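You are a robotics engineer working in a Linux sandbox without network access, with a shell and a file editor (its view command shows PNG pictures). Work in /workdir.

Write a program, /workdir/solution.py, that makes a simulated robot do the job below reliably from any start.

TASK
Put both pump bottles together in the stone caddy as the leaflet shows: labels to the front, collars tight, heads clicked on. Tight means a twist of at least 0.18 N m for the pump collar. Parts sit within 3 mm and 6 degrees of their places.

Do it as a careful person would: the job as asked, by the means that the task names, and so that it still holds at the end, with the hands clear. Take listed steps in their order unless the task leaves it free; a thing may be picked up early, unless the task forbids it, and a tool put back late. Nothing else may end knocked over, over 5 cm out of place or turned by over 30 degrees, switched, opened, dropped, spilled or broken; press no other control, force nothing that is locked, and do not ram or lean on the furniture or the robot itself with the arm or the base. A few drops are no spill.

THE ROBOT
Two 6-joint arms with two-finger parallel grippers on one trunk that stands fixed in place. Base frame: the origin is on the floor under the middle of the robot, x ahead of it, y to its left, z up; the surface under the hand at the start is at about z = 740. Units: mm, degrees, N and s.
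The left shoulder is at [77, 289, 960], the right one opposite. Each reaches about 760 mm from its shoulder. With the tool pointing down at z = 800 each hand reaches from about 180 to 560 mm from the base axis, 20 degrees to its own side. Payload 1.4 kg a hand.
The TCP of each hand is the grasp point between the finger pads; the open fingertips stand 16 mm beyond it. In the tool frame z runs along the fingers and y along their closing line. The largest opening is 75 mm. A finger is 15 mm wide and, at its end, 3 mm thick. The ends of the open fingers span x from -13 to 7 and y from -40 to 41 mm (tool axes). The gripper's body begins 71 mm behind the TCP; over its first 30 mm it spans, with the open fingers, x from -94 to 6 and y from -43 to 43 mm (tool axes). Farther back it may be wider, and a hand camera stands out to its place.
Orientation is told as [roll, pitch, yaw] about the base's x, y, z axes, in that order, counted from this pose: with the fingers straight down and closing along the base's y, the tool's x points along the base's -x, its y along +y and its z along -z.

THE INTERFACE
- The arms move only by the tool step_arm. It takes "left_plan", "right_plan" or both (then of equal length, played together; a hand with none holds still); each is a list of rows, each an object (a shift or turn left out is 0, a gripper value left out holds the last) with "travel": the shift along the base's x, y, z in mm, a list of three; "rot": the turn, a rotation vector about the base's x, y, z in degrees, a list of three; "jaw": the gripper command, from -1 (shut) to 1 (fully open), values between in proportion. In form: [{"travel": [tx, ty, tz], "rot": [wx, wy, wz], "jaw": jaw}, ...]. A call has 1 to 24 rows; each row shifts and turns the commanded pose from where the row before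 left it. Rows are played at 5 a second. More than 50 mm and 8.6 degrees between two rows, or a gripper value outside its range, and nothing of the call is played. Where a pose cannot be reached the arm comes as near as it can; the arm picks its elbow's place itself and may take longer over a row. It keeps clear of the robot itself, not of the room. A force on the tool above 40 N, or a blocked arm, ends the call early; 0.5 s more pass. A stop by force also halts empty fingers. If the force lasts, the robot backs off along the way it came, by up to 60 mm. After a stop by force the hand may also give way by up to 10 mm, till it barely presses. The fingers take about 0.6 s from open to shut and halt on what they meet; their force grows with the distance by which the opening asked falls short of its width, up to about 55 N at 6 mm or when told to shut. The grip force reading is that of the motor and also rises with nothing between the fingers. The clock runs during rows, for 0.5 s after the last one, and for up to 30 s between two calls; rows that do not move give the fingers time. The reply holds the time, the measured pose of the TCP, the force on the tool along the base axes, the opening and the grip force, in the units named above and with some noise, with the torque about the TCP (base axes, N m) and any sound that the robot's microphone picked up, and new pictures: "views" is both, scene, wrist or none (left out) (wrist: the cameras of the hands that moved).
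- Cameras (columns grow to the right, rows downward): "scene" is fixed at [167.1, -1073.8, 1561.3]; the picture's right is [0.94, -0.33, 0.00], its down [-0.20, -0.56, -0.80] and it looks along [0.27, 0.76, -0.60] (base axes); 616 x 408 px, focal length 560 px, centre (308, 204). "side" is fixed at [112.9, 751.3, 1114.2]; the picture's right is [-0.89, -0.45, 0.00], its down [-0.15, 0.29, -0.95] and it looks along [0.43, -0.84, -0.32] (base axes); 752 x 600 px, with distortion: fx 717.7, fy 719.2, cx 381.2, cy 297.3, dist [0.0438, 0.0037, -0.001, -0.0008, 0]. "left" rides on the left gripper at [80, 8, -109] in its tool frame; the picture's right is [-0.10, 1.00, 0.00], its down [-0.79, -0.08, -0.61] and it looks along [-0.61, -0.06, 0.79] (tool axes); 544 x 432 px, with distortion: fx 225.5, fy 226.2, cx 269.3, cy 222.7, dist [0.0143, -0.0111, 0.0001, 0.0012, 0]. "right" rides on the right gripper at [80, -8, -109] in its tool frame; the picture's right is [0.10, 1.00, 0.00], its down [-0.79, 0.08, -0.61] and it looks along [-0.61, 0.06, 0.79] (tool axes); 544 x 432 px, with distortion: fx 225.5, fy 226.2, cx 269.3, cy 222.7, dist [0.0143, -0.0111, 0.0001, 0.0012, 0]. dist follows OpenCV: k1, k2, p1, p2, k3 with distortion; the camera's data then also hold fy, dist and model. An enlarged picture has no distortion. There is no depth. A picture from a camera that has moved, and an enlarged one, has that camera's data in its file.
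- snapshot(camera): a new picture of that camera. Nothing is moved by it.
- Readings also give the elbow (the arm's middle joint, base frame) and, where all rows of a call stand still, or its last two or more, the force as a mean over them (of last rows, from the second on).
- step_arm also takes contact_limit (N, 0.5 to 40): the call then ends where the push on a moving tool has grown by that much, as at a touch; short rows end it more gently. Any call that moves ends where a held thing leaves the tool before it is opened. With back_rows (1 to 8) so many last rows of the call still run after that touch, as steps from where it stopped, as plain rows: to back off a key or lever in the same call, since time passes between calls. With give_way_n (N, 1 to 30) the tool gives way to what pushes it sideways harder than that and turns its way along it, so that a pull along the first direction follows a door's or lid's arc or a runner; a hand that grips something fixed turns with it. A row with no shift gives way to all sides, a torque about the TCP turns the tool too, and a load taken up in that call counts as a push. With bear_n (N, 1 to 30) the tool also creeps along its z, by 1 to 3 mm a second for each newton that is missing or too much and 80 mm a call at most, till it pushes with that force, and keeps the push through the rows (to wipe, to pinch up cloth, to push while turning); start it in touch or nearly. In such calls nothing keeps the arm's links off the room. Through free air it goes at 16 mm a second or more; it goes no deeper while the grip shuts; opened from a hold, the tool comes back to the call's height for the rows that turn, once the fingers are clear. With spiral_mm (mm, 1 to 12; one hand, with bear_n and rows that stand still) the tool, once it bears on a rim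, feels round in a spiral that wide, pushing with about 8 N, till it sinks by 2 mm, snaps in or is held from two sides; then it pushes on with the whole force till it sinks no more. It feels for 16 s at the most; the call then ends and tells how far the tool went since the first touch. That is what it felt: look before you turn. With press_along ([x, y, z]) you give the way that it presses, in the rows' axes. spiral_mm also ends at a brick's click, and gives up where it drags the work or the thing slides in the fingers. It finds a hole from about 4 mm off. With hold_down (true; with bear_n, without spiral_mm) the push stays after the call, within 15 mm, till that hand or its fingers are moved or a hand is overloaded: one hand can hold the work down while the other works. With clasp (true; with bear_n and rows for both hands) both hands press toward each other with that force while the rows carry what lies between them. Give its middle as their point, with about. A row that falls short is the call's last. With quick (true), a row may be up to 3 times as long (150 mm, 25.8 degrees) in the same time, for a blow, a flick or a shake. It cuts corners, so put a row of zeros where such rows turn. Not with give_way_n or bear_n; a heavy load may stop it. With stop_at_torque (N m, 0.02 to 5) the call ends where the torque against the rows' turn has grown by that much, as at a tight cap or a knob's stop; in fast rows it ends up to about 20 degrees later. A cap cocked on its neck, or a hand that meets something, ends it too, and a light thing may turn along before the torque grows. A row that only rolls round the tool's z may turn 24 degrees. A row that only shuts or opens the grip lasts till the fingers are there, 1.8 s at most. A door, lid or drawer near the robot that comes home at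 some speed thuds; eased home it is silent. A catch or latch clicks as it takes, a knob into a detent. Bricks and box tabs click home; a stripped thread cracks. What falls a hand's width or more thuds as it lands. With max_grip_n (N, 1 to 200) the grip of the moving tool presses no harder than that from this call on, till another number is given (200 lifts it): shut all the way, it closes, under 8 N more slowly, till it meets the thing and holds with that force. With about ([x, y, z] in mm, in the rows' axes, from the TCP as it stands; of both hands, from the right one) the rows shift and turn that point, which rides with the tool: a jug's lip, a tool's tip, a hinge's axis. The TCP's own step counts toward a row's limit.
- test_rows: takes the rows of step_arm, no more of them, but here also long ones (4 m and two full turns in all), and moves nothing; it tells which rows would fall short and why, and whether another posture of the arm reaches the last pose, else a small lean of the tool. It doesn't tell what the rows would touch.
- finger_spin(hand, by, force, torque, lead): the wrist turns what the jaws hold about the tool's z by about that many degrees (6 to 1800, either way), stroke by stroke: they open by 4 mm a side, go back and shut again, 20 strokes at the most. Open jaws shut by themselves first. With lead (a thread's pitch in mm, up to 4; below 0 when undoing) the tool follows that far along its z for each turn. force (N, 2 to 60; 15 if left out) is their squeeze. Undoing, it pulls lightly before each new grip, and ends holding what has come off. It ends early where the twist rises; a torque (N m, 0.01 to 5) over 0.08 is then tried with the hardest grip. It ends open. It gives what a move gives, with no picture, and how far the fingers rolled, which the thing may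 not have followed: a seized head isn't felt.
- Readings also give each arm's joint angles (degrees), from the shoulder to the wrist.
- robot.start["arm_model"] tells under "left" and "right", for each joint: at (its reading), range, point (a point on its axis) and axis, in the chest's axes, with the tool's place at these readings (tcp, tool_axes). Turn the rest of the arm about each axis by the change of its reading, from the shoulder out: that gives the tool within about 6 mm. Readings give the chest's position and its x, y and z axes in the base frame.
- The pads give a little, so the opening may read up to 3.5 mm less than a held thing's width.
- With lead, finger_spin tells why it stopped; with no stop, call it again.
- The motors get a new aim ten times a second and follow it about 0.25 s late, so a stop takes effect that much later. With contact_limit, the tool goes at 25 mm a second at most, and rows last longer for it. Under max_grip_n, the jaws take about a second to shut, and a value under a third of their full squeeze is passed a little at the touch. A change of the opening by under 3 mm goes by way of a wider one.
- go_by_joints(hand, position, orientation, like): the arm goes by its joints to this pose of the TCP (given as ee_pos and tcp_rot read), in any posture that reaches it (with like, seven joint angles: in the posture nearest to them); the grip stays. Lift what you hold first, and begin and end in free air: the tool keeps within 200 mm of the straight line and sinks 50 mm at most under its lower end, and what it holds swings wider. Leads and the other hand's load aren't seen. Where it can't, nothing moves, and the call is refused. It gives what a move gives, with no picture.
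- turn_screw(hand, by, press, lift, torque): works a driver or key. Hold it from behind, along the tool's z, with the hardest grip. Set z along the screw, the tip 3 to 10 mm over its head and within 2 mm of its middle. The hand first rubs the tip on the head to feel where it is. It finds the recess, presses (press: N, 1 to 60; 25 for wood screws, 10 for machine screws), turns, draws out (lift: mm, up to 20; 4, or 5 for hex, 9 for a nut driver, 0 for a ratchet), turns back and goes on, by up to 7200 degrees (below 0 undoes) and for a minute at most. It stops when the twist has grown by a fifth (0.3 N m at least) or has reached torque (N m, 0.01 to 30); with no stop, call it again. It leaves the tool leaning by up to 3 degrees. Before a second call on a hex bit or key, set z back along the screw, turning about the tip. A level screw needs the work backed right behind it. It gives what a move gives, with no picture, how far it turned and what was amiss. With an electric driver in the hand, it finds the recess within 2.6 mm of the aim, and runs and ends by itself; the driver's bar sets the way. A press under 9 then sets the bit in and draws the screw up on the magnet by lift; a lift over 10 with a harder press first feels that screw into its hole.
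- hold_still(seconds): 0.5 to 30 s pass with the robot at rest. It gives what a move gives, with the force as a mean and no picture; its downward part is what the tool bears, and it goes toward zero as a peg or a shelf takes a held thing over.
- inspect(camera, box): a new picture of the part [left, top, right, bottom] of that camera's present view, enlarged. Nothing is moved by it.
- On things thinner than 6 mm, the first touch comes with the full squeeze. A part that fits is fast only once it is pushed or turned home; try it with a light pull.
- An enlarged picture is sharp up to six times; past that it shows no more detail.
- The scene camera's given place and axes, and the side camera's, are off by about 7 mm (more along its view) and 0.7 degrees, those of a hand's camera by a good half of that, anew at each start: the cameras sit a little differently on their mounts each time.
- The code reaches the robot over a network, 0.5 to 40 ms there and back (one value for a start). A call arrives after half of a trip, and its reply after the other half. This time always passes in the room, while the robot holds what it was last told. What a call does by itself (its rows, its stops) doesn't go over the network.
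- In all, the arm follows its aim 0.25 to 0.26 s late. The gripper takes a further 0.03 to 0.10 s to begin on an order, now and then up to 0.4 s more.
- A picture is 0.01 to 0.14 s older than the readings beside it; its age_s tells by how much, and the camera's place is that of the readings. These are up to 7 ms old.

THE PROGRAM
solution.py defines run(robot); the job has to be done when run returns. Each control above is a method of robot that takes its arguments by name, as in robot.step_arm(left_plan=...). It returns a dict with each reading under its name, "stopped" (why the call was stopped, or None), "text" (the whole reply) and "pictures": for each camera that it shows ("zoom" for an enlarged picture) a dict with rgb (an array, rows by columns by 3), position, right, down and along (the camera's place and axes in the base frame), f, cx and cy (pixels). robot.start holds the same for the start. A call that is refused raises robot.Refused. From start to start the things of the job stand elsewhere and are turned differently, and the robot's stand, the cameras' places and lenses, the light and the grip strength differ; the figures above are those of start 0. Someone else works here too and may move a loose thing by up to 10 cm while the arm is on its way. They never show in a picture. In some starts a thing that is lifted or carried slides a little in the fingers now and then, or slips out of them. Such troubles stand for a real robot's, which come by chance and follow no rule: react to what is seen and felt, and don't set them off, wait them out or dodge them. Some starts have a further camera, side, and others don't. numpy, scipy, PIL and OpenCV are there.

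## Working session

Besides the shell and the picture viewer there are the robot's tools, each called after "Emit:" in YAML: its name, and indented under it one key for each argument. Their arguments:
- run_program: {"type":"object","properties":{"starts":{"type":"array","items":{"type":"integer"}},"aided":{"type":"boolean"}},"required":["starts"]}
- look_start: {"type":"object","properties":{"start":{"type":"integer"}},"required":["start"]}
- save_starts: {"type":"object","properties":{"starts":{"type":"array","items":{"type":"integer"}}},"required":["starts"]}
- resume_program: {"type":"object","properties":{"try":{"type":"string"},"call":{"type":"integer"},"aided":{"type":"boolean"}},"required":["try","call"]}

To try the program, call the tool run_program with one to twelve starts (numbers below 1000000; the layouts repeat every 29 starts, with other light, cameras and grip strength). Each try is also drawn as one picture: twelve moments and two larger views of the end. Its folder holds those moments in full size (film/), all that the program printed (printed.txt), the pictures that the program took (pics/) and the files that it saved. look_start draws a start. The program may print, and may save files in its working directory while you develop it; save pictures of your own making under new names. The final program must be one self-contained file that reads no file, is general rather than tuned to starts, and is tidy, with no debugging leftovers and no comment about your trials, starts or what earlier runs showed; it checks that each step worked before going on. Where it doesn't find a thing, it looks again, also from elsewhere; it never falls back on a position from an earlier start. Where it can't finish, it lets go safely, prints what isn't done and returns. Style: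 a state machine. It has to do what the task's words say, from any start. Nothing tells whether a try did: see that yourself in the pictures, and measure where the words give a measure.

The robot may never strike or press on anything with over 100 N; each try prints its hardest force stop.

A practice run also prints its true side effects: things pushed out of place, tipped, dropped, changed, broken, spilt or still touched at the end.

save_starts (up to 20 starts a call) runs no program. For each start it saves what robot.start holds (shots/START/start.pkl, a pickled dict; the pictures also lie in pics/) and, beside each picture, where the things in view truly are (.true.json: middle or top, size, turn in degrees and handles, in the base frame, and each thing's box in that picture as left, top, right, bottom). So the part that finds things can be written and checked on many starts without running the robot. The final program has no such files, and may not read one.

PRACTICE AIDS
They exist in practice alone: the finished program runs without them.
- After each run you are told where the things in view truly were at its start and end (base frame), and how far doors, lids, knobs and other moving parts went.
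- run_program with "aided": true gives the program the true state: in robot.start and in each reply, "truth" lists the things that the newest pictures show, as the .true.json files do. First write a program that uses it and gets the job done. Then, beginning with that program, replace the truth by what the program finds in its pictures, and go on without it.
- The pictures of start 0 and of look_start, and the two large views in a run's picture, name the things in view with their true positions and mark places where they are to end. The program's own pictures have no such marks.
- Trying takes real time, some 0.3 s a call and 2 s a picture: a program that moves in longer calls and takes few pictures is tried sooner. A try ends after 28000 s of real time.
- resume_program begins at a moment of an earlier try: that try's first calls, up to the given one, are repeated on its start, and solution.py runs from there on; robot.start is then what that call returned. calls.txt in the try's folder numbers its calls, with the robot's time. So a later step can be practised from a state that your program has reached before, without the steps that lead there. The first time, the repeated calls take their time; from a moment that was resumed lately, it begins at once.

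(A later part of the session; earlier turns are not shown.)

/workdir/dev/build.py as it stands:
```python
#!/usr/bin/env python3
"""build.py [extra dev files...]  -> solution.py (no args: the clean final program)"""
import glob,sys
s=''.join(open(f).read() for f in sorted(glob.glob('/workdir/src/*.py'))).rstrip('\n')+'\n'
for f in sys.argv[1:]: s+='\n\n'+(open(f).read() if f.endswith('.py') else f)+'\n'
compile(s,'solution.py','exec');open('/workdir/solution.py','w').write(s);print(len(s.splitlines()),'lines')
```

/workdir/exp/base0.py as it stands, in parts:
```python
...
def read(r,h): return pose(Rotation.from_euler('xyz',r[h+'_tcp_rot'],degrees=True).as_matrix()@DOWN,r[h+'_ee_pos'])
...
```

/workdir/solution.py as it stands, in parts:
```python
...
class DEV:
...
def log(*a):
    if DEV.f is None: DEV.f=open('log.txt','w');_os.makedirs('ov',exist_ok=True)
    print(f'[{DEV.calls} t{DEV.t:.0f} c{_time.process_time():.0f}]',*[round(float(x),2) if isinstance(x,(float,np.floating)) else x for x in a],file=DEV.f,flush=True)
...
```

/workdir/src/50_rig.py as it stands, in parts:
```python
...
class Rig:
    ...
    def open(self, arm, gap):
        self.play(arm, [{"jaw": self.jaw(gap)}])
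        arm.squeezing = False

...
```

```bash
cd /workdir; cp -r src old/v17; python dev/build.py; cp solution.py old/solution_v17.py; for r in 059_start7031 057_start7046 059_start7018 059_start7023 059_start7026; do echo "=== $r"; grep -B14 -A1 SETBACK runs/$r/log.txt | cut -c1-190; done; cat runs/059_*/log.txt | grep "SEAT head" | cut -c1-90
```

```text
2770 lines
=== 059_start7031
[135 t107 c30] MOVE barrel amber right hold 0 cost 2.98 final True lean -60.0 from [ 381. -225.  752.] to [437.   4.] pick [ 19.  17. 144.  -3.   9.  19.]
[135 t107 c30] == approach
[136 t113 c30]     left 13 rows [-106.6  272.7  104.2]  -> [ 235.   330.9 1004.3] F [ 1.5 -0.2  1.5] T [-0.02, -0.02, 0.01] gap 45.4 0.0  left joints allow a turn about the tool's z of: [130
[137 t115 c30]     right 7 rows [  97.7  111.9 -200.9]  -> [ 332.9 -220.1  799. ] F [1.1 0.3 1. ] T [0.02, 0.04, 0.06] gap 45.7 0.0  right joints allow a turn about the tool's z of: [100.0, 
[138 t115 c31]   fit 94 right barrel m0.96 s1.00 x1 step [-4.4 -0.6 -2.4 -0.6  0.   0.2] scale 3.7
[138 t115 c31]        barrel at [ 381.5 -223.9  751.6] tilt 83.1 yaw -93.8
[139 t116 c31]     right 2 rows [  2.6   4.7 -11.2]  -> [ 335.  -216.5  788. ] F [-1.2 -0.9  1.3] T [0.03, 0.09, 0.01] gap 45.7 0.1  right joints allow a turn about the tool's z of: [100.0, 
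[140 t117 c31]     right 3 rows [  0.    0.5 -24.8]  -> [ 334.9 -214.9  764.2] F [-0.1 -0.6  2.3] T [0.01, 0.07, 0.04] gap 45.7 0.0  right joints allow a turn about the tool's z of: [100.0, 
[141 t117 c31]   fit 95 right barrel m0.95 s1.00 x2 step [-1.2  0.1  0.3  0.1  0.1 -0.2] scale 5.8
[141 t117 c31]        barrel at [ 381.4 -223.6  751.6] tilt 83.2 yaw -93.8
[142 t118 c31]     right 1 rows [-0.1  1.  -3.3]  -> [ 334.7 -213.9  761. ] F [ 0.  -0.3  1.6] T [0.0, 0.08, 0.04] gap 45.7 0.2  right joints allow a turn about the tool's z of: [100.0, -150
[142 t118 c31] == grasp
[143 t119 c31]     right 1 rows [0 0 0] {'max_grip_n': 50} -> [ 334.6 -214.6  761. ] F [-0.4 -0.4  0.2] T [-0.02, -0.01, 0.01] gap 31.4 53.6  right joints allow a turn about the tool's z of:
[144 t120 c31]     right 4 rows [-0.1 -1.  40.5]  -> [ 335.4 -215.6  800.2] F [ 0.7  0.1 -1.5] T [0.05, -0.01, 0.06] gap 0.0 36.4  right joints allow a turn about the tool's z of: [100.0, -1
[144 t120 c31] SETBACK grasp the barrel has slipped from the fingers
[144 t120 c31] == recover
=== 057_start7046
[62 t43 c30]        stand at [ 581.8 -367.4  777.9] tilt 0.1 yaw 90.0
[63 t44 c30]     right 2 rows [  0.2  -0.3 -10.6]  -> [ 570.5 -364.9  847. ] F [ 0.2 -0.7  1. ] T [0.04, 0.04, 0.01] gap 66.9 0.1  right joints allow a turn about the tool's z of: [130.0, -1
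[64 t44 c30]   fit 49 right stand m1.00 s0.94 x2 step [ 0.5  0.  -0.1 -0.1  0.1  0. ] scale 2.7
[64 t44 c30]        stand at [ 581.7 -367.3  777.9] tilt 0.1 yaw 90.0
[65 t45 c30]     right 2 rows [-0.1  0.2 -8.8]  -> [ 570.3 -364.4  838.1] F [-0.2 -0.7  0.9] T [0.0, 0.03, -0.02] gap 66.9 0.1  right joints allow a turn about the tool's z of: [130.0, -110.
[66 t46 c30]     right 1 rows [ 0.1 -0.4 -0.4]  -> [ 570.1 -364.5  836.9] F [ 0.6 -0.1  0.6] T [0.02, 0.02, 0.01] gap 66.9 0.1  right joints allow a turn about the tool's z of: [130.0, -110.
[67 t47 c30]     right 3 rows [  0.1  -0.4 -16.8]  -> [ 571.2 -365.4  820.2] F [-0.8  0.3  2.4] T [0.03, 0.01, 0.04] gap 66.9 0.1  right joints allow a turn about the tool's z of: [130.0, -1
[68 t47 c30]   fit 50 right stand m0.99 s0.88 x0 step [ 0.1 -0.2  0.2  0.   0.1 -0. ] scale 2.5
[68 t47 c30]        stand at [ 581.9 -367.2  777.9] tilt 0.1 yaw 90.0
[69 t48 c30]     right 1 rows [-0.1  0.2 -2.8]  -> [ 570.7 -365.3  817.2] F [-0.2  0.   0.9] T [0.03, 0.03, -0.01] gap 66.9 0.0  right joints allow a turn about the tool's z of: [130.0, -110
[69 t48 c30] == grasp
[70 t49 c30]     right 1 rows [0 0 0] {'max_grip_n': 200} -> [ 570.9 -365.4  817. ] F [-4.3 -0.1  0.4] T [-0.07, -0.11, 0.01] gap 48.1 54.4  right joints allow a turn about the tool's z of: 
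[71 t51 c30]     right 4 rows [ 6.6 -0.8  6.7]  -> [ 571.1 -365.9  818. ] F [ 1.5  0.1 -2.9] T [0.04, 0.11, 0.05] gap 48.1 54.2  right joints allow a turn about the tool's z of: [130.0, -110
[72 t53 c30]     right 3 rows [ 0.   0.1 19.9]  -> [ 576.  -366.7  840.3] F [ 1.1 -0.4  0.8] T [0.01, 0.0, 0.04] gap 0.0 41.9 STOP stopped in row 3 (right hand): the held thing left the tool
[72 t53 c30] SETBACK grasp the right arm was stopped: stopped in row 3 (right hand): the held thing left the tool; the commanded pose is now the measured one
[72 t53 c30] == recover
=== 059_start7018
[402 t466 c73]   fit 346 right collar m0.96 s0.85 x1 step [-0.8  0.5  0.3  0.1  0.7 -0. ] scale 7.0
[402 t466 c73]        collar at [521.2   0.6 859.4] tilt 0.5 yaw 29.2
[402 t466 c73]   fit 347 scene collar m0.00 s0.00 x0 step [0. 0. 0. 0. 0. 0.] scale 2.7
[402 t466 c73]   fit 348 side collar m0.89 s0.65 x2 step [ 1.1  4.1  1.1 -0.4 -0.   0. ] scale 4.5
[402 t466 c73]        collar at [521.3   1.1 858.7] tilt 0.6 yaw 29.2
[403 t467 c73]     right 1 rows [ 1.3 -2.6 -0.3]  -> [518.4   0.3 870.5] F [-8.  -2.5 -0.4] T [-0.03, -0.01, -0.04] gap 54.8 0.1  right joints allow a turn about the tool's z of: [180.0, -60
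[404 t469 c73]     right 5 rows [ 0.4 -0.1 70.4]  -> [519.8   0.7 941.2] F [-5.7 -1.5 -2.7] T [-0.01, -0.02, -0.01] gap 54.8 0.0  right joints allow a turn about the tool's z of: [20.0, -60.
[404 t469 c73] SEAT collar [ -0.2  -0.3  95.6  -0.8   0.1 141.1] tilt 0.62 True
[404 t469 c73] == choose
[404 t469 c74] MOVE collar green right hold 0 cost 0.66 final True lean 24.0 from [380. 133. 755.] to [484. -96.] pick [ 53.  58.  69.  28.  -7. -10.]
[404 t469 c74] == approach
[405 t472 c74]     right 11 rows [-146.5  137.6 -134.4]  -> [373.  137.7 806.5] F [-1.3 -2.2  1.9] T [-0.06, 0.07, -0.01] gap 54.8 0.1  right joints allow a turn about the tool's z of: [130.
[406 t472 c74]   fit 349 right collar m0.03 s1.00 x6 step [-3.2  3.1 -0.   0.1  0.1 -0.1] scale 6.3
[407 t472 c74]   fit 350 right collar m0.01 s1.00 x3 step [11.7 -8.   0.9 -0.2 -0.3  0.1] scale 3.9
[407 t472 c74] SETBACK approach the collar is not where it was
[407 t472 c74] == recover
=== 059_start7023
[267 t254 c49]   fit 153 scene barrel m0.98 s0.54 x0 step [ 0.3 -1.1  2.2  0.3 -0.  -0.1] scale 2.5
[267 t254 c49]   fit 154 side barrel m0.97 s0.07 x0 step [ 0.1 -0.   0.  -0.1 -0.1  0. ] scale 4.0
[267 t254 c49]   fit 155 right barrel m0.97 s0.20 x0 step [-0.3  0.   0.2 -0.   0.1  0. ] scale 4.6
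[267 t254 c49]        barrel at [539.3 -44.6 815.4] tilt 0.3 yaw 169.3
[267 t254 c49]   fit 156 scene barrel m0.99 s0.53 x0 step [ 0.3 -1.2  2.   0.2 -0.  -0.1] scale 2.5
[267 t254 c49]        barrel at [539.4 -44.6 815.4] tilt 0.1 yaw 169.2
[267 t254 c49]   fit 157 side barrel m0.95 s0.08 x0 step [-0.3 -0.5 -0.3 -0.   0.   0. ] scale 4.0
[267 t254 c49] SEAT barrel [   0.3    0.3   14.2    0.2   -0.1 -120.4] tilt 0.23 False
[267 t254 c49] == choose
[267 t254 c50] MOVE spring green right hold 0 cost 0.2 final True lean 30.0 from [ 487. -348.  753.] to [ 574. -142.] pick [-13.  45.  92.  41. -30. -81.]
[267 t254 c50] == approach
[268 t259 c50]     right 11 rows [ -57.6 -298.3  -96.6]  -> [ 480.9 -347.   808.8] F [-4.5  1.8  1.1] T [-0.02, -0.02, -0.04] gap 30.2 0.0  right joints allow a turn about the tool's z of: [
[269 t259 c51]   fit 158 right spring m0.00 s1.00 x0 step [ 1.5  1.6 -1.9  0.1 -0.2 -0.1] scale 8.3
[270 t259 c51]   fit 159 right spring m0.00 s1.00 x0 step [ 5.8  6.1 -7.4  0.3 -0.4 -0. ] scale 4.6
[270 t259 c51] SETBACK approach the spring is not where it was
[270 t259 c51] == recover
=== 059_start7026
[519 t634 c79]   fit 397 side head m0.95 s1.00 x1 step [-0.7 -2.5 -0.3 -1.2  0.2  0.9] scale 3.7
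[519 t634 c79]   fit 398 right head m0.99 s1.00 x1 step [ 0.6 -0.3 -0.  -1.5  0.4  0.4] scale 5.9
[519 t634 c79]        head at [512.1 -21.  906. ] tilt 1.3 yaw 172.6
[519 t634 c79]   fit 399 scene head m0.58 s0.14 x0 step [-0.1 -0.1  0.5  0.   0.   0. ] scale 3.7
[519 t634 c79]   fit 400 side head m0.96 s1.00 x0 step [-0.6 -1.4 -0.1 -0.1 -0.1  0.4] scale 3.7
[519 t634 c79]        head at [512.1 -21.  906.2] tilt 1.4 yaw 172.9
[519 t634 c79] SEAT head [  0.2  -0.3 144.7  -1.3   0.3   0.5] tilt 1.38 True
[519 t634 c79] == choose
[519 t634 c79] MOVE head green left hold 0 cost 0.14 final True lean 30.0 from [336. 333. 752.] to [408. -17.] pick [ 12.  17. 145.  -3.  21.  39.]
[519 t634 c79] == approach
[520 t638 c79]     right 14 rows [-283.2 -302.8   37.6]  -> [ 235.6 -330.9 1002.8] F [ 3.  -0.9  1.9] T [0.03, -0.05, 0.01] gap 46.6 0.0  right joints allow a turn about the tool's z of: [13
[521 t640 c79]     left 7 rows [ 110.3   -4.9 -199.7]  -> [345.9 325.4 802.3] F [-0.2 -0.3  1.7] T [0.03, 0.05, 0.04] gap 48.1 0.0  left joints allow a turn about the tool's z of: [80.0, -17
[522 t640 c79]   fit 401 left head m0.00 s1.00 x0 step [ 0.6  0.1 -0.   0.  -0.1 -2.9] scale 6.0
[523 t640 c79]   fit 402 left head m0.11 s1.00 x13 step [31.1  0.4  4.9  0.2 -0.7 -0.2] scale 4.0
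[523 t640 c79] SETBACK approach the head is not where it was
[523 t640 c79] == recover
[553 t674 c82] SEAT head [  0.4   0.4 144.9   1.9   0.1   1.2] tilt 1.92 True
[591 t711 c85] SEAT head [  0.2   0.3 144.9   1.5  -0.1   0.7] tilt 1.55 True
[552 t667 c83] SEAT head [  0.6   0.3 145.1   1.5  -0.2  -0.5] tilt 1.47 True
[608 t728 c89] SEAT head [ -0.6   0.1 145.    1.8   0.    0.3] tilt 1.76 True
[520 t659 c79] SEAT head [ -0.1   0.5 145.    0.4   0.1  -0.5] tilt 0.4 True
[552 t692 c81] SEAT head [  0.2   0.7 145.2   1.8   0.8   0.2] tilt 1.98 True
[611 t754 c102] SEAT head [  1.1   0.6 145.4   2.9   0.2  -1.6] tilt 2.93 True
[645 t789 c103] SEAT head [  0.7   0.6 144.8   1.1  -1.1  -0.1] tilt 1.52 True
[519 t634 c79] SEAT head [  0.2  -0.3 144.7  -1.3   0.3   0.5] tilt 1.38 True
[571 t673 c83] SEAT head [  0.2   0.2 145.    0.5   0.1   0.5] tilt 0.5 True
[511 t669 c97] SEAT head [  0.    0.6 145.2   0.7   0.2   0.2] tilt 0.73 True
[545 t707 c99] SEAT head [ -0.    0.5 144.9   1.2  -0.8   1.5] tilt 1.41 True
[501 t631 c75] SEAT head [  0.3   0.2 145.    1.6   0.1   0.4] tilt 1.6 True
[534 t664 c77] SEAT head [ -0.3   0.5 145.2   2.   -1.    0.7] tilt 2.22 True
[549 t677 c78] SEAT head [  0.1   0.2 145.    0.8   0.2   0.3] tilt 0.83 True
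[584 t709 c80] SEAT head [ -0.4  -0.3 145.   -0.9   0.2   0.6] tilt 0.92 True
[551 t692 c86] SEAT head [  0.3  -0.3 144.8  -1.1  -0.    0.5] tilt 1.13 True
[607 t755 c92] SEAT head [ -0.1  -0.1 145.3  -0.9  -0.    0. ] tilt 0.93 True
[547 t700 c90] SEAT head [ -0.3   0.4 144.8   1.    1.   -1.1] tilt 1.43 True
[582 t735 c91] SEAT head [  0.2   0.1 144.8   0.6   0.4  -0.1] tilt 0.72 True
[563 t712 c84] SEAT head [ -0.9   1.  144.9   0.9   0.1   0.3] tilt 0.92 True
[595 t743 c86] SEAT head [  0.1   0.6 145.    0.7   0.3   0.1] tilt 0.77 True
[561 t719 c90] SEAT head [  0.2  -0.  145.1  -1.6  -0.8   0.2] tilt 1.78 True
[614 t778 c95] SEAT head [  0.3  -0.9 145.1  -0.6  -0.4   0.5] tilt 0.75 True
```

```bash
cd /workdir && grep -n "trial" src/*.py dev/wrap.py dev/state.py dev/trace.py | cut -c1-140; cat src/00_head.py | head -60; grep -n -i "open(\|truth\|start 0\|debug\|imwrite\|pickle\|print(" solution.py
```

```text
src/50_rig.py:205:    def trial(self, picture, thing):
src/50_rig.py:218:        return self.trial(picture, head)
src/50_rig.py:222:        fit = self.trial(picture, thing)
src/50_rig.py:295:            fits = [self.trial(picture, thing) for picture in pictures]
src/50_rig.py:304:        return any(self.trial(picture, thing).match > thing.shape.clear
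src/50_rig.py:322:            fit = self.trial(picture, thing)
src/60_find.py:249:            fit = self.eyes.trial(picture, thing)
"""Assembles the two pump bottles in the stone caddy, step by step as the leaflet shows.

The outlines of the things are fitted to enlarged pictures. A Kalman filter gathers these fits
into one belief about the things, the cameras and the errors of both arms; all moves are planned
in that belief. The job itself is the state machine at the end of the file.

Units are mm, degrees, N and s. A pose is a 4x4 matrix in the robot's base frame.
"""
import contextlib
import copy
import functools
import itertools
import math
from collections import Counter, namedtuple

import cv2
import numpy as np
from scipy.sparse.csgraph import dijkstra
from scipy.spatial import ConvexHull
from scipy.spatial.transform import Rotation

cv2.setNumThreads(1)

# ---------------------------------------------------------------------------- geometry

X, Y, Z = range(3)
UP = np.array([0.0, 0.0, 1.0])
DEG = math.pi / 180
TABLE = 740.0
norm = np.linalg.norm


def unit(v):
    v = np.asarray(v, float)
    return v / np.maximum(norm(v, axis=-1, keepdims=True), 1e-12)


def pose(turn=np.eye(3), place=(0, 0, 0)):
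    matrix = np.eye(4)
    matrix[:3, :3] = turn[:3, :3]
    matrix[:3, 3] = place
    return matrix


def shift(x=0.0, y=0.0, z=0.0):
    return pose(place=(x, y, z))


def spin(axis, degrees):
    """The turn about a coordinate axis, for one angle or an array of them."""
    a, b = (axis + 1) % 3, (axis + 2) % 3
    matrix = np.zeros(np.shape(degrees) + (4, 4)) + np.eye(4)
    matrix[..., a, a] = matrix[..., b, b] = np.cos(np.radians(degrees))
    matrix[..., b, a] = np.sin(np.radians(degrees))
    matrix[..., a, b] = -matrix[..., b, a]
    return matrix


def rot(vector):
    return cv2.Rodrigues(np.asarray(vector, float) * DEG)[0]
1292:    def open(self, arm, gap):
2236:                print(f"Setback in {state.__name__}: {setback}.")
2302:        self.rig.open(arm, hold.width + 0.85 * hold.room)
2466:            self.rig.open(arm, hold.width + hold.room)
2663:            self.rig.open(arm, hold.width + hold.room)
2714:            self.rig.open(arm, arm.gap + 12)
2756:        print("Not done: " + "; ".join(undone) + "." if undone else "Both pump bottles are put together.")
```

```bash
cd /workdir && cat src/55_plan.py
```

```text
# ---------------------------------------------------------------------------- planning

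# A way to hold a thing: the height and the width at which it is gripped, the squeeze, how far the fingertips reach
# past that point, how much wider the fingers open, and how far the closing line may turn away from its x axis.
# A rough hold closes level, however the thing lies, at y in its frame; it only serves to get it out of a corner.
Hold = namedtuple("Hold", "height width force depth room skew rough y", defaults=[8, 14, 90, False, 0])
BOTTLE_HOLDS = [Hold(103.5, 34, 55), Hold(102, 34, 55, 5, 10), Hold(102, 34, 55, 8, 34, rough=True),
                Hold(48, 50, 55, 4, 14, rough=True), Hold(22, 50, 55, 4, 14, rough=True)]

# The first hold is the usual one, the others are for tight places. The stand is taken by its two holes.
HOLDS = {
    "amber": BOTTLE_HOLDS,
    "green": BOTTLE_HOLDS,
    "barrel": [Hold(96, 32.4, 50), Hold(96, 32.4, 50, 5, 10), Hold(76, 26.1, 50, 5, 10), Hold(46, 5.7, 50, 6, 12),
               Hold(25, 5.7, 50, 5, 12), Hold(9, 5.7, 50, 4, 12), Hold(12, 5.7, 50, 3, 24, rough=True),
               Hold(82, 26.1, 50, 8, 36, rough=True)],
    "spring": [Hold(22, 16.8, 10), Hold(22, 16.8, 10, 5, 10), Hold(23.5, 16.8, 10, 3.5, 10),
               Hold(13, 16.8, 4, 6, 22, rough=True)],
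    "piston": [Hold(35, 11.2, 25), Hold(42, 11.2, 25, 6, 10), Hold(5, 19.3, 25, 6, 10),
               Hold(24, 11.2, 15, 5, 48, rough=True)],
    "collar": [Hold(13, 41.4, 30), Hold(13, 41.4, 30, 5, 10), Hold(13, 41.4, 20, 8, 18, rough=True)],
    "head": [Hold(18, 34, 55, 8, 14, 30), Hold(18, 34, 55, 8, 10, 45), Hold(14, 34, 55, 7, 10, 45),
             Hold(14, 34, 20, 8, 16, rough=True), Hold(15, 34, 20, 8, 36, rough=True, y=-9)],
    "stand": [Hold(75, 50.5, 200, 8, 16.5, 0)],
}

# Heights of a part's foot above that of its bottle: when it is clear of what it goes into, when it meets the
# narrowest place on its way, when it is let go, and when it has come to rest. Then what it goes into, counted
# from the caddy up. A piston with no spring under it sinks to SUNK_HEIGHT.
Fitting = namedtuple("Fitting", "clear gate release seat host")
FITTINGS = {
    "amber": Fitting(24, 24, 0, 0, 0),
    "green": Fitting(24, 24, 0, 0, 0),
    "barrel": Fitting(108, 48, 25, 14, 1),
    "spring": Fitting(120, 120, 110, 82, 2),
    "piston": Fitting(120, 120, 109, 108, 2),
    "collar": Fitting(156, 131, 101.5, 101.5, 4),
    "head": Fitting(156, 156, 152, 144.6, 4),
}
SUNK_HEIGHT = 82.0
TOPPLING = {"head": [(0.55, -0.835, 0), (-0.55, -0.835, 0)]}  # set down on its spout, a head falls on its side
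FACING = BOTTLES + ("head",)
GRIP_TURNS, GRIP_LEANS = np.meshgrid(np.arange(0, 360, 6.0), np.r_[-156:157:6, 56, 58, 63], indexing="ij")
HOVER, SKIM = 40.0, 15.0
TRAVEL_ROOM = 28.0
JOINT_LEVERS = np.array([8.0, 8, 6, 4, 3, 2])
EASY, AWKWARD = 6.0, 9.0
HANDY_PLACES = [(380, -300), (380, 300), (330, 0), (460, -400), (460, 380), (440, -540)]

# Grips are tool poses in the thing's frame. A final move takes the thing to its place in a bottle or the caddy.
Picks = namedtuple("Picks", "arm hold grips costs")
Move = namedtuple("Move", "cost arm thing hold grip goal final")


@functools.lru_cache
def approaches(depth):
    """The closing line crosses the z axis at each turn, and the fingers lean about that line."""
    pad = shift(depth - FINGER_FRONT - 0.5, 0, depth - FINGER[0, 0])
    return spin(Z, GRIP_TURNS + 90) @ TOOL_DOWN @ spin(Y, -GRIP_LEANS) @ pad


def grips(hold, placed):
    return shift(0, hold.y, hold.height) @ (inv(pose(placed)) if hold.rough else np.eye(4)) @ approaches(hold.depth)


def poor_view(grip):
    """The cost of how badly the hand's camera sees the foot of a thing in this grip."""
    lean = np.degrees(np.arctan2(-grip[..., Z, X], -grip[..., Z, Z]))
    return ((lean - 20) / 50) ** 2 + 4 * np.exp(-((lean + 33) / 18) ** 2)


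def shortfall(value, comfortable, least):
    """A cost that rises from nothing at a comfortable value to one at the least that will do."""
    return np.where(value < least, np.inf, (np.maximum(comfortable - value, 0) / (comfortable - least)) ** 2)


def cheapest(moves):
    return min((move for move in moves if move and np.isfinite(move.cost)), key=lambda move: move.cost, default=None)


class Planner:
    """Chooses grips, places and ways.

    Table holds two corners of the part of it that may be used. Unrest adds chance to the costs, so that a grip
    that failed is not tried over and over.
    """

    def __init__(self, scene):
        self.scene, self.random = scene, np.random.default_rng(0)
        self.table, self.unrest = None, 0.0

    def strain(self, arm, tools, lift, gap, obstacles):
        """How near the arm comes to its limits, to obstacles and to the resting hand at each tool pose and above it.

        An open fingertip may brush the table, which the soft arm gives way to.
        """
        joints = arm.joints_for(np.array([aloft(tools, height) for height in (0, lift / 2, lift)]))
        tips = place_balls(tools, hand_balls(round(gap))[:TIP_BALLS])
        cost = 4 * shortfall(arm.leeway(joints).min(0), 20, 2)
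        cost += 3 * shortfall((tips[..., 2] - tips[..., 3]).min(-1) - TABLE, 4, -3.5)
        able = np.isfinite(cost)
        if able.any():
            balls, other = arm.balls(joints[:, able], gap), self.scene.other(arm)
            obstacles = obstacles + [other.berth(other.rest)]
            cost[able] += shortfall(self.scene.distances(balls[..., :TIP_BALLS, :], obstacles, 0).min((0, 2)), 5, 0.5)
            cost[able] += 4 * shortfall(self.scene.distances(balls[..., TIP_BALLS:, :], obstacles).min((0, 2)), 10, 1)
        return cost

    def room(self, arm):
        """How far the empty arm is from the nearest thing."""
        return self.scene.distances(arm.balls(arm.joints, arm.gap), self.scene.obstacles()).min()

    def screening(self, cameras, target, obstacles):
        """From nothing to one, how much the obstacles hide the target from a camera at each of these poses."""
        line = np.linspace(target, cameras[..., :3, 3], 16, axis=-2)
        room = self.scene.distances(np.concatenate([line, 0 * line[..., :1]], -1), obstacles, 0).min(-1)
        return np.clip(0.4 - room / 16, 0, 1)

    def grip_costs(self, arm, thing, hold, placed, obstacles, lift=HOVER):
        tools = placed @ grips(hold, placed)
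        allowed = (abs(wrap(2 * GRIP_TURNS)) <= 2 * hold.skew) & (tools[..., Z, Z] < 0.3)
        cost, itself = np.where(allowed, 0, np.inf), [(placed, thing.blocks)]
        if thing.kind == "stand":
            cost, itself = cost + 8 * shortfall(28 - abs(GRIP_LEANS - 21), 22, 0), []
        cost[allowed] += self.strain(arm, tools[allowed], lift, hold.width + hold.room, obstacles + itself)
        able = np.isfinite(cost)
        cameras = np.array([aloft(tools[able], height) for height in (0, HOVER)]) @ arm.camera.local
        cost[able] += 1.5 * self.screening(cameras, apply(placed, [0, 0, hold.height]), obstacles).sum(0)
        for waves in (GRIP_LEANS / 20, 4 * GRIP_TURNS * DEG):
            cost += self.unrest * (1 + np.sin(waves + self.random.uniform(0, 2 * math.pi))) / 2
        return cost + 4 * tools[..., Z, Y] ** 2 + (wrap(2 * GRIP_TURNS) / 80) ** 2 * (hold.skew < 90)

    def picks(self, thing, placed, obstacles, holds):
        """The grips that can take the thing from a pose; of a round thing, only the best at each lean."""
        found = []
        for arm, hold in itertools.product(self.scene.arms, holds):
            cost = self.grip_costs(arm, thing, hold, placed, obstacles)
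            cost += 1.5 * math.sqrt(HOLDS[thing.kind].index(hold)) + EASY * hold.rough
            keep = np.isfinite(cost) & ((cost == cost.min(0)) | (thing.kind in FACING))
            if keep.any():
                found.append(Picks(arm, hold, grips(hold, placed)[keep], cost[keep]))
        return found

    def all_picks(self, thing, ignore=None):
        return self.picks(thing, thing.pose, self.scene.obstacles([thing, ignore]), HOLDS[thing.kind])

    def is_awkward(self, thing):
        """Whether the thing would be hard to take once the bottles are in the way."""
        usual = self.picks(thing, thing.pose, self.scene.lasting(), HOLDS[thing.kind][:1])
        return all(picks.costs.min() > 4 for picks in usual)

    def fitting(self, thing, picks, socket):
        """The best way to take the part to its place with one of these grips."""
        fitting = FITTINGS[thing.kind]
        goals = socket @ spin(Z, np.arange(0, 360, 360 if thing.kind in FACING else 10))
        lowered = goals @ shift(z=fitting.release)
        cost = picks.costs + poor_view(picks.grips) + self.strain(
            picks.arm, lowered[:, None] @ picks.grips, fitting.clear - fitting.release + 18,
            picks.hold.width + picks.hold.room, self.scene.obstacles([thing]))
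        goal, grip = np.unravel_index(cost.argmin(), cost.shape)
        return Move(cost[goal, grip], picks.arm, thing, picks.hold, picks.grips[grip], goals[goal], True)

    def putting(self, thing, picks, goal):
        """The best way to put the thing down at the goal with one of these grips.

        The stand is heavy for its grip, so its way should be short and close to the table. Its two ends look
        alike, so it is never turned far enough for them to be mixed up.
        """
        arm, hold, all_grips, cost = picks
        cost = cost + self.strain(arm, goal @ all_grips, HOVER, hold.width + hold.room, self.scene.obstacles([thing]))
        grip = all_grips[cost.argmin()]
        if thing.kind == "stand" and cost.min() < np.inf:
            cost += norm(unscrew(inv(goal) @ thing.pose)) / 200 + EASY * (self.skim(arm, thing, grip, goal) is None)
            cost += 4 * shortfall(90 - self.scene.stand_turn(goal), 55, 20)
        return Move(cost.min(), arm, thing, hold, grip, goal, False)

    def rocking(self, stand, all_picks, goal):
        """The best way to put the stand at the goal; where need be it is set on an edge, to rock onto its foot."""
        moves = []
        for tilt in range(-20, 21, 4):
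            attitude = spin(Z, heading(goal[:3, X])) @ spin(X, tilt)
            placed = resting("stand", attitude, goal[:3, 3] + apply(attitude, stand.shape.middle))
            moves += [self.putting(stand, picks._replace(costs=picks.costs + abs(tilt) / 2), placed)
                      for picks in all_picks]
        return cheapest(moves)

    def homeward(self, stand, home, urgent):
        """The best way to put the stand back; if there is none and it is urgent, to a place from which there is."""
        all_picks, obstacles = self.all_picks(stand), self.scene.obstacles([stand])
        stops = (place for place in self.free_places(stand, stand.pose, [])
                 if self.rocking(stand, self.picks(stand, place, obstacles, HOLDS["stand"]), home))
        direct = self.rocking(stand, all_picks, home)
        if direct or not urgent:
            return direct
        return cheapest(self.putting(stand, picks, place) for place in stops for picks in all_picks)

    def skim(self, arm, thing, grip, goal):
        """Postures that take a thing straight to the goal just above the table; None if that way is not free."""
        start, end = (placed @ shift(*thing.shape.middle) for placed in (thing.pose, goal))
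        middles = [start @ screw(part * unscrew(inv(start) @ end)) for part in np.linspace(0, 1, 16)]
        way = np.array([resting(thing.kind, middle, middle[:3, 3], TABLE + SKIM) for middle in middles])
        obstacles = self.scene.obstacles([thing])
        room = self.scene.distances(place_balls(way, thing.balls), obstacles, 0).min(1)
        able = self.strain(arm, way @ grip, 0, FULL_GAP, obstacles).max() < np.inf
        return arm.joints_for(way @ grip) if able and room.min() > min(10, room[0] - 1, room[-1] - 1) else None

    def free_places(self, thing, attitude, keep_off):
        """Poses on the table, in several parts of it and at several turns, with room around them."""
        (near, right), (_, left) = self.table
        wishes = HANDY_PLACES + [thing.middle[:2]] * (thing.kind == "stand")
        spots = box(np.arange(near, max(601, wishes[-1][0]), 20), np.arange(right, left, 20), [0])
        obstacles = self.scene.obstacles([thing]) + self.scene.lasting() + keep_off
        for turn in range(0, 360, 30):
            placed = resting(thing.kind, spin(Z, turn) @ attitude, np.zeros(2))
            points = spots[:, None] + apply(placed, thing.balls[:, :3])
            room = np.min([block_distance(apply(inv(frame), points), block) - thing.balls[:, 3]
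                           for frame, blocks in obstacles for block in blocks], axis=(0, 2))
            cramped = 200 * shortfall(room, 60, 12) + 100 * shortfall(points[..., 0].min(1) - near, 40, 0)
            if np.isfinite(cramped).any():
                for spot in {np.argmin(cramped + norm(spots[:, :2] - wish, axis=1)) for wish in wishes}:
                    yield shift(*spots[spot]) @ placed

    def detour(self, thing, all_picks, socket, keep_off=()):
        """The best way to put the thing down where it can be gripped anew, and taken on to the socket if given.

        Where it cannot be taken on at once, it is best put where the next grip can come nearest to its top.
        A bottle whose label is not yet found is stood up.
        """
        present, attitude = thing.settled()
        downs = RESTS[thing.kind] + TOPPLING.get(thing.kind, [])
        attitudes = [attitude] + [pose(swing(unit(down), -UP)) for down in downs if down[Z] < present[Z]]
        moves = [cheapest(self.putting(thing, picks, goal) for picks in all_picks)
                 for attitude in (attitudes if thing.is_read or socket is None else attitudes[-1:])
                 for goal in self.free_places(thing, attitude, list(keep_off))]
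        best, obstacles = None, self.scene.obstacles([thing]) + self.scene.lasting()
        for move in sorted(filter(None, moves), key=lambda each: each.cost):
            if socket is None:
                return move
            if best and move.cost + 2.5 > best.cost:
                break
            following = self.picks(thing, move.goal, obstacles, HOLDS[thing.kind][:3 if move.goal[Z, Z] < -0.9 else 1])
            onward = cheapest(self.fitting(thing, picks, socket) for picks in following)
            regrips = [(picks.costs + angle(picks.grips[:, :3, Z], -UP) / 5).min() for picks in following]
            rest = onward.cost + 1.5 if onward else min(regrips, default=50) + 2 * AWKWARD
            best = cheapest([best, move._replace(cost=move.cost + rest)])
        return best

    def onward(self, thing, all_picks, socket, due):
        """The best move with one of these grips: straight to the socket if the part is due and that is easy."""
        direct = cheapest(self.fitting(thing, picks, socket) for picks in all_picks
                          if due and thing.is_read and not picks.hold.rough)
        return direct if direct and direct.cost < EASY else cheapest([direct, self.detour(thing, all_picks, socket)])

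    def clearing(self, thing, blocker):
        """The best way to move another thing out of the way, with the cost of the grip that this allows."""
        freed = self.all_picks(thing, blocker)
        if not freed:
            return None
        arm, hold, all_grips, costs = min(freed, key=lambda picks: picks.costs.min())
        balls = arm.balls(arm.joints_for(thing.pose @ all_grips[costs.argmin()]), hold.width + hold.room)
        keep_off = [(shift(*ball[:3]), [post(ball[3], -ball[3], ball[3])]) for ball in balls if ball[3] > 11]
        move = self.detour(blocker, self.all_picks(blocker), None, keep_off)
        return move and move._replace(cost=costs.min() + 0.2 * move.cost + (blocker.kind == "stand"))

    def plan(self, thing, socket, due):
        """The next move that gets a loose part on its way."""
        picks = self.all_picks(thing)
        least = min((each.costs.min() for each in picks), default=np.inf)
        if least > EASY:
            clearing = cheapest(self.clearing(thing, other) for other in self.scene.loose()
                                if other is not thing and norm(other.middle - thing.middle) < 280)
            if clearing and clearing.cost + 2 < least:
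                return clearing._replace(cost=clearing.cost + AWKWARD)
        return self.onward(thing, picks, socket, due)

    def replan(self, move, socket):
        """The best move for the held thing as it sits in the fingers; at the worst it is put down as it hangs."""
        _, arm, thing, hold, _, goal, final = move
        picks = Picks(arm, hold, inv(thing.local)[None], np.zeros(1))
        if thing.kind == "stand":
            return (goal is not None and self.rocking(thing, [picks], goal)) or self.detour(thing, [picks], None)
        return self.onward(thing, [picks], socket, final) or cheapest(
            self.putting(thing, picks, place) for place in self.free_places(thing, TOOL_DOWN @ thing.local, []))

    def stroke(self, thing, placed):
        """The arm and the grips, in their order, for the longest easy clockwise turn of a thing about its axis.

        With them come the numbers of those grips that are best entered and left from above.
        """
        best, obstacles = (0, None, None), self.scene.obstacles([thing])
        hold, count = HOLDS[thing.kind][0], len(GRIP_TURNS)
        for arm in self.scene.arms:
            cost = self.grip_costs(arm, thing, hold, placed, obstacles, 10)
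            entering = self.grip_costs(arm, thing, hold, placed, obstacles, 70)
            for first, lean in np.argwhere(cost < EASY):
                turns = (first - np.arange(count)) % count
                worst = np.maximum.accumulate(cost[turns, lean])
                worth = np.arange(count) * np.maximum.accumulate(entering[turns, lean] < np.inf) / (
                    1 + (worst / 4) ** 2 + ((GRIP_LEANS[0, lean] - 15) / 60) ** 2)
                if worth.max() > best[0]:
                    turns = turns[:worth.argmax() + 1]
                    entries = np.flatnonzero(entering[turns, lean] < entering[turns, lean].min() + 1.5)
                    best = (worth.max(), arm, grips(hold, placed)[turns, lean], entries)
        if not best[0]:
            raise Setback(f"no hand can turn the {thing.kind}")
        return best[1:]

    def lookout(self, candidates, target, normal):
        """Of arms with postures and their costs, the best free one that sees a point on a face with this normal."""
        options, obstacles = [], self.scene.obstacles()
        screens = self.scene.obstacles([thing for thing in self.scene.known() if norm(thing.middle - target) < 1])
        for arm, joints, cost in candidates:
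            cameras = arm.tool_at(joints) @ arm.camera.local
            seen, rays = apply(inv(cameras), [target])[:, 0], cameras[:, :3, 3] - target
            cost += (angle(rays, normal) / 50) ** 2 + ((norm(rays, axis=1) - 260) / 150) ** 2
            cost += (angle(seen, (0, -0.4, 1)) / 20) ** 4 + shortfall(arm.leeway(joints), 20, 5)
            best, other = np.argsort(cost)[:80], self.scene.other(arm)
            balls = arm.balls(joints[best], FULL_GAP)
            free = self.scene.distances(balls, obstacles + [other.berth(other.rest)], TABLE + 40).min(1) > 30
            cost = cost[best] + 20 * self.screening(cameras[best], target + 0.04 * rays[best], screens)
            options += [(each, arm, posture) for each, posture in zip(cost[free], joints[best][free])]
        best = min(options, key=lambda option: option[0], default=[np.inf])
        if best[0] == np.inf:
            raise Setback("there is no place to look from")
        return best[1:]

    def viewpoint(self, target, normal=UP):
        """An arm and a posture, anywhere, from which to look at the target."""
        candidates = []
        for arm in self.scene.arms:
            joints = self.random.uniform((-50, -30, 30, 110, -60, -90), (50, 70, 140, 220, 60, 90), (4000, 6))
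            joints[:, 0] += heading(target - SHOULDER[arm.name])
            joints[:, 3] -= joints[:, 1] + joints[:, 2]
            candidates.append((arm, joints, 0))
        return self.lookout(candidates, target, normal)

    def peek(self, arm, target):
        """A posture near the arm's present one from which to look at the target."""
        steps = self.random.normal(size=(4000, 6))
        joints = arm.joints + steps * (8, 15, 20, 20, 20, 25)
        return self.lookout([(arm, joints, 0.3 * (steps ** 2).sum(1))], target, UP)[1]

    def route(self, arm, goal, gap):
        """Postures that lead to the goal clear of everything, by a road map whose edges are tested when needed."""
        cargo, other = arm.held, self.scene.other(arm)
        obstacles = self.scene.obstacles([cargo]) + [other.berth(other.joints)]
        neighbour = other.balls(other.joints, other.gap)
        neighbour = neighbour[neighbour[:, 3] > 11]
        ends = np.array([arm.joints, goal])

        def tilts(joints):
            return angle((arm.tool_at(joints) @ cargo.local)[..., :3, Z], UP)

        def room(joints):
            balls = arm.balls(joints, gap, cargo)
            big = balls[:, balls[0, :, 3] > 11][:, ::2, None]
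            apart = (norm(big[..., :3] - neighbour[:, :3], axis=-1) - big[..., 3] - neighbour[:, 3]).min((1, 2))
            free = np.minimum(self.scene.distances(balls, obstacles).min(1), apart - 20)
            if cargo and cargo.kind not in PUMP_PARTS:
                free[tilts(joints) > tilts(ends).max() + 25] = -np.inf
            return free

        def is_free(joints):
            away = norm((joints[:, None] - ends) * JOINT_LEVERS, axis=2)
            return room(joints) >= np.minimum(TRAVEL_ROOM, (end_room - 1 + 0.15 * away).min(1))

        end_room = room(ends)
        along = np.linspace(*ends, 5)
        tools = arm.tool_at(along)
        if cargo:
            upright = (tools @ cargo.local)[:, :3, Z]
            for tool, axis, wanted in zip(tools, upright, np.linspace(upright[0], upright[-1], 5)):
                tool[:3, :3] = swing(axis, wanted) @ tool[:3, :3]
        raised = arm.joints_for(np.array([shift(z=lift) @ tools for lift in (30, 70, 120, 180)])).reshape(-1, 6)
        scattered = self.random.normal(np.repeat(along, 16, 0) - (0, 15, 0, 0, 0, 0), (10, 15, 20, 20, 20, 20))
        nodes = np.vstack([raised, scattered, arm.rest])
        nodes = nodes[arm.leeway(nodes) > 1]
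        nodes = np.vstack([ends, nodes[is_free(nodes)]])
        lengths = norm((nodes[:, None] - nodes) * JOINT_LEVERS, axis=2) + 60
        tested = set()
        for _ in range(400):
            following = dijkstra(lengths, indices=1, return_predecessors=True)[1]
            if following[0] < 0:
                break
            path = [0]
            while path[-1] != 1:
                path.append(following[path[-1]])
            for a, b in zip(path, path[1:]):
                if (a, b) not in tested and not is_free(np.linspace(nodes[a], nodes[b], int(lengths[a, b] / 18))).all():
                    lengths[a, b] = lengths[b, a] = np.inf
                    break
                tested.add((a, b))
            else:
                return nodes[path[1:]]
        raise Setback(f"the {arm.name} arm has no free way")
```

```bash
cd /workdir && sed -i 's/\btrial(/probe(/' src/50_rig.py src/60_find.py && python dev/build.py && python dev/lint.py | tail -4 && python -c "import ast;ast.parse(open('solution.py').read())" && rm -rf old/v17 && cp -r src old/v17 && cp solution.py old/solution_v17.py && md5sum solution.py && grep -c "DEV\|log(" solution.py; grep -n "log(" solution.py | head
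```

```text
2770 lines
unused globals {'run'}
attrs never stored ['as_rotvec', 'equations', 'as_matrix', '_replace', 'from_matrix', 'neighbors', 'Refused', 'simplices', 'from_euler', 'step_arm', 'go_by_joints', 'nsimplex', 'snapshot', 'inspect', 'as_euler']
attrs never loaded []
lines 2770 >120: 0 >130: 0 max 120
91d7a18db4791a58560f5fe0731d9144  solution.py
4
446:        logs = np.log(self.smooth + BLACK_LEVEL)
561:        for reach in [first, first, *np.geomspace(first, last, 2 + int(2.2 * math.log(first / last)))]:
2175:        logs = np.log(picture.sample(pixels) + BLACK_LEVEL)
2189:        light = np.log(wide.smooth[..., 2] + BLACK_LEVEL)
```

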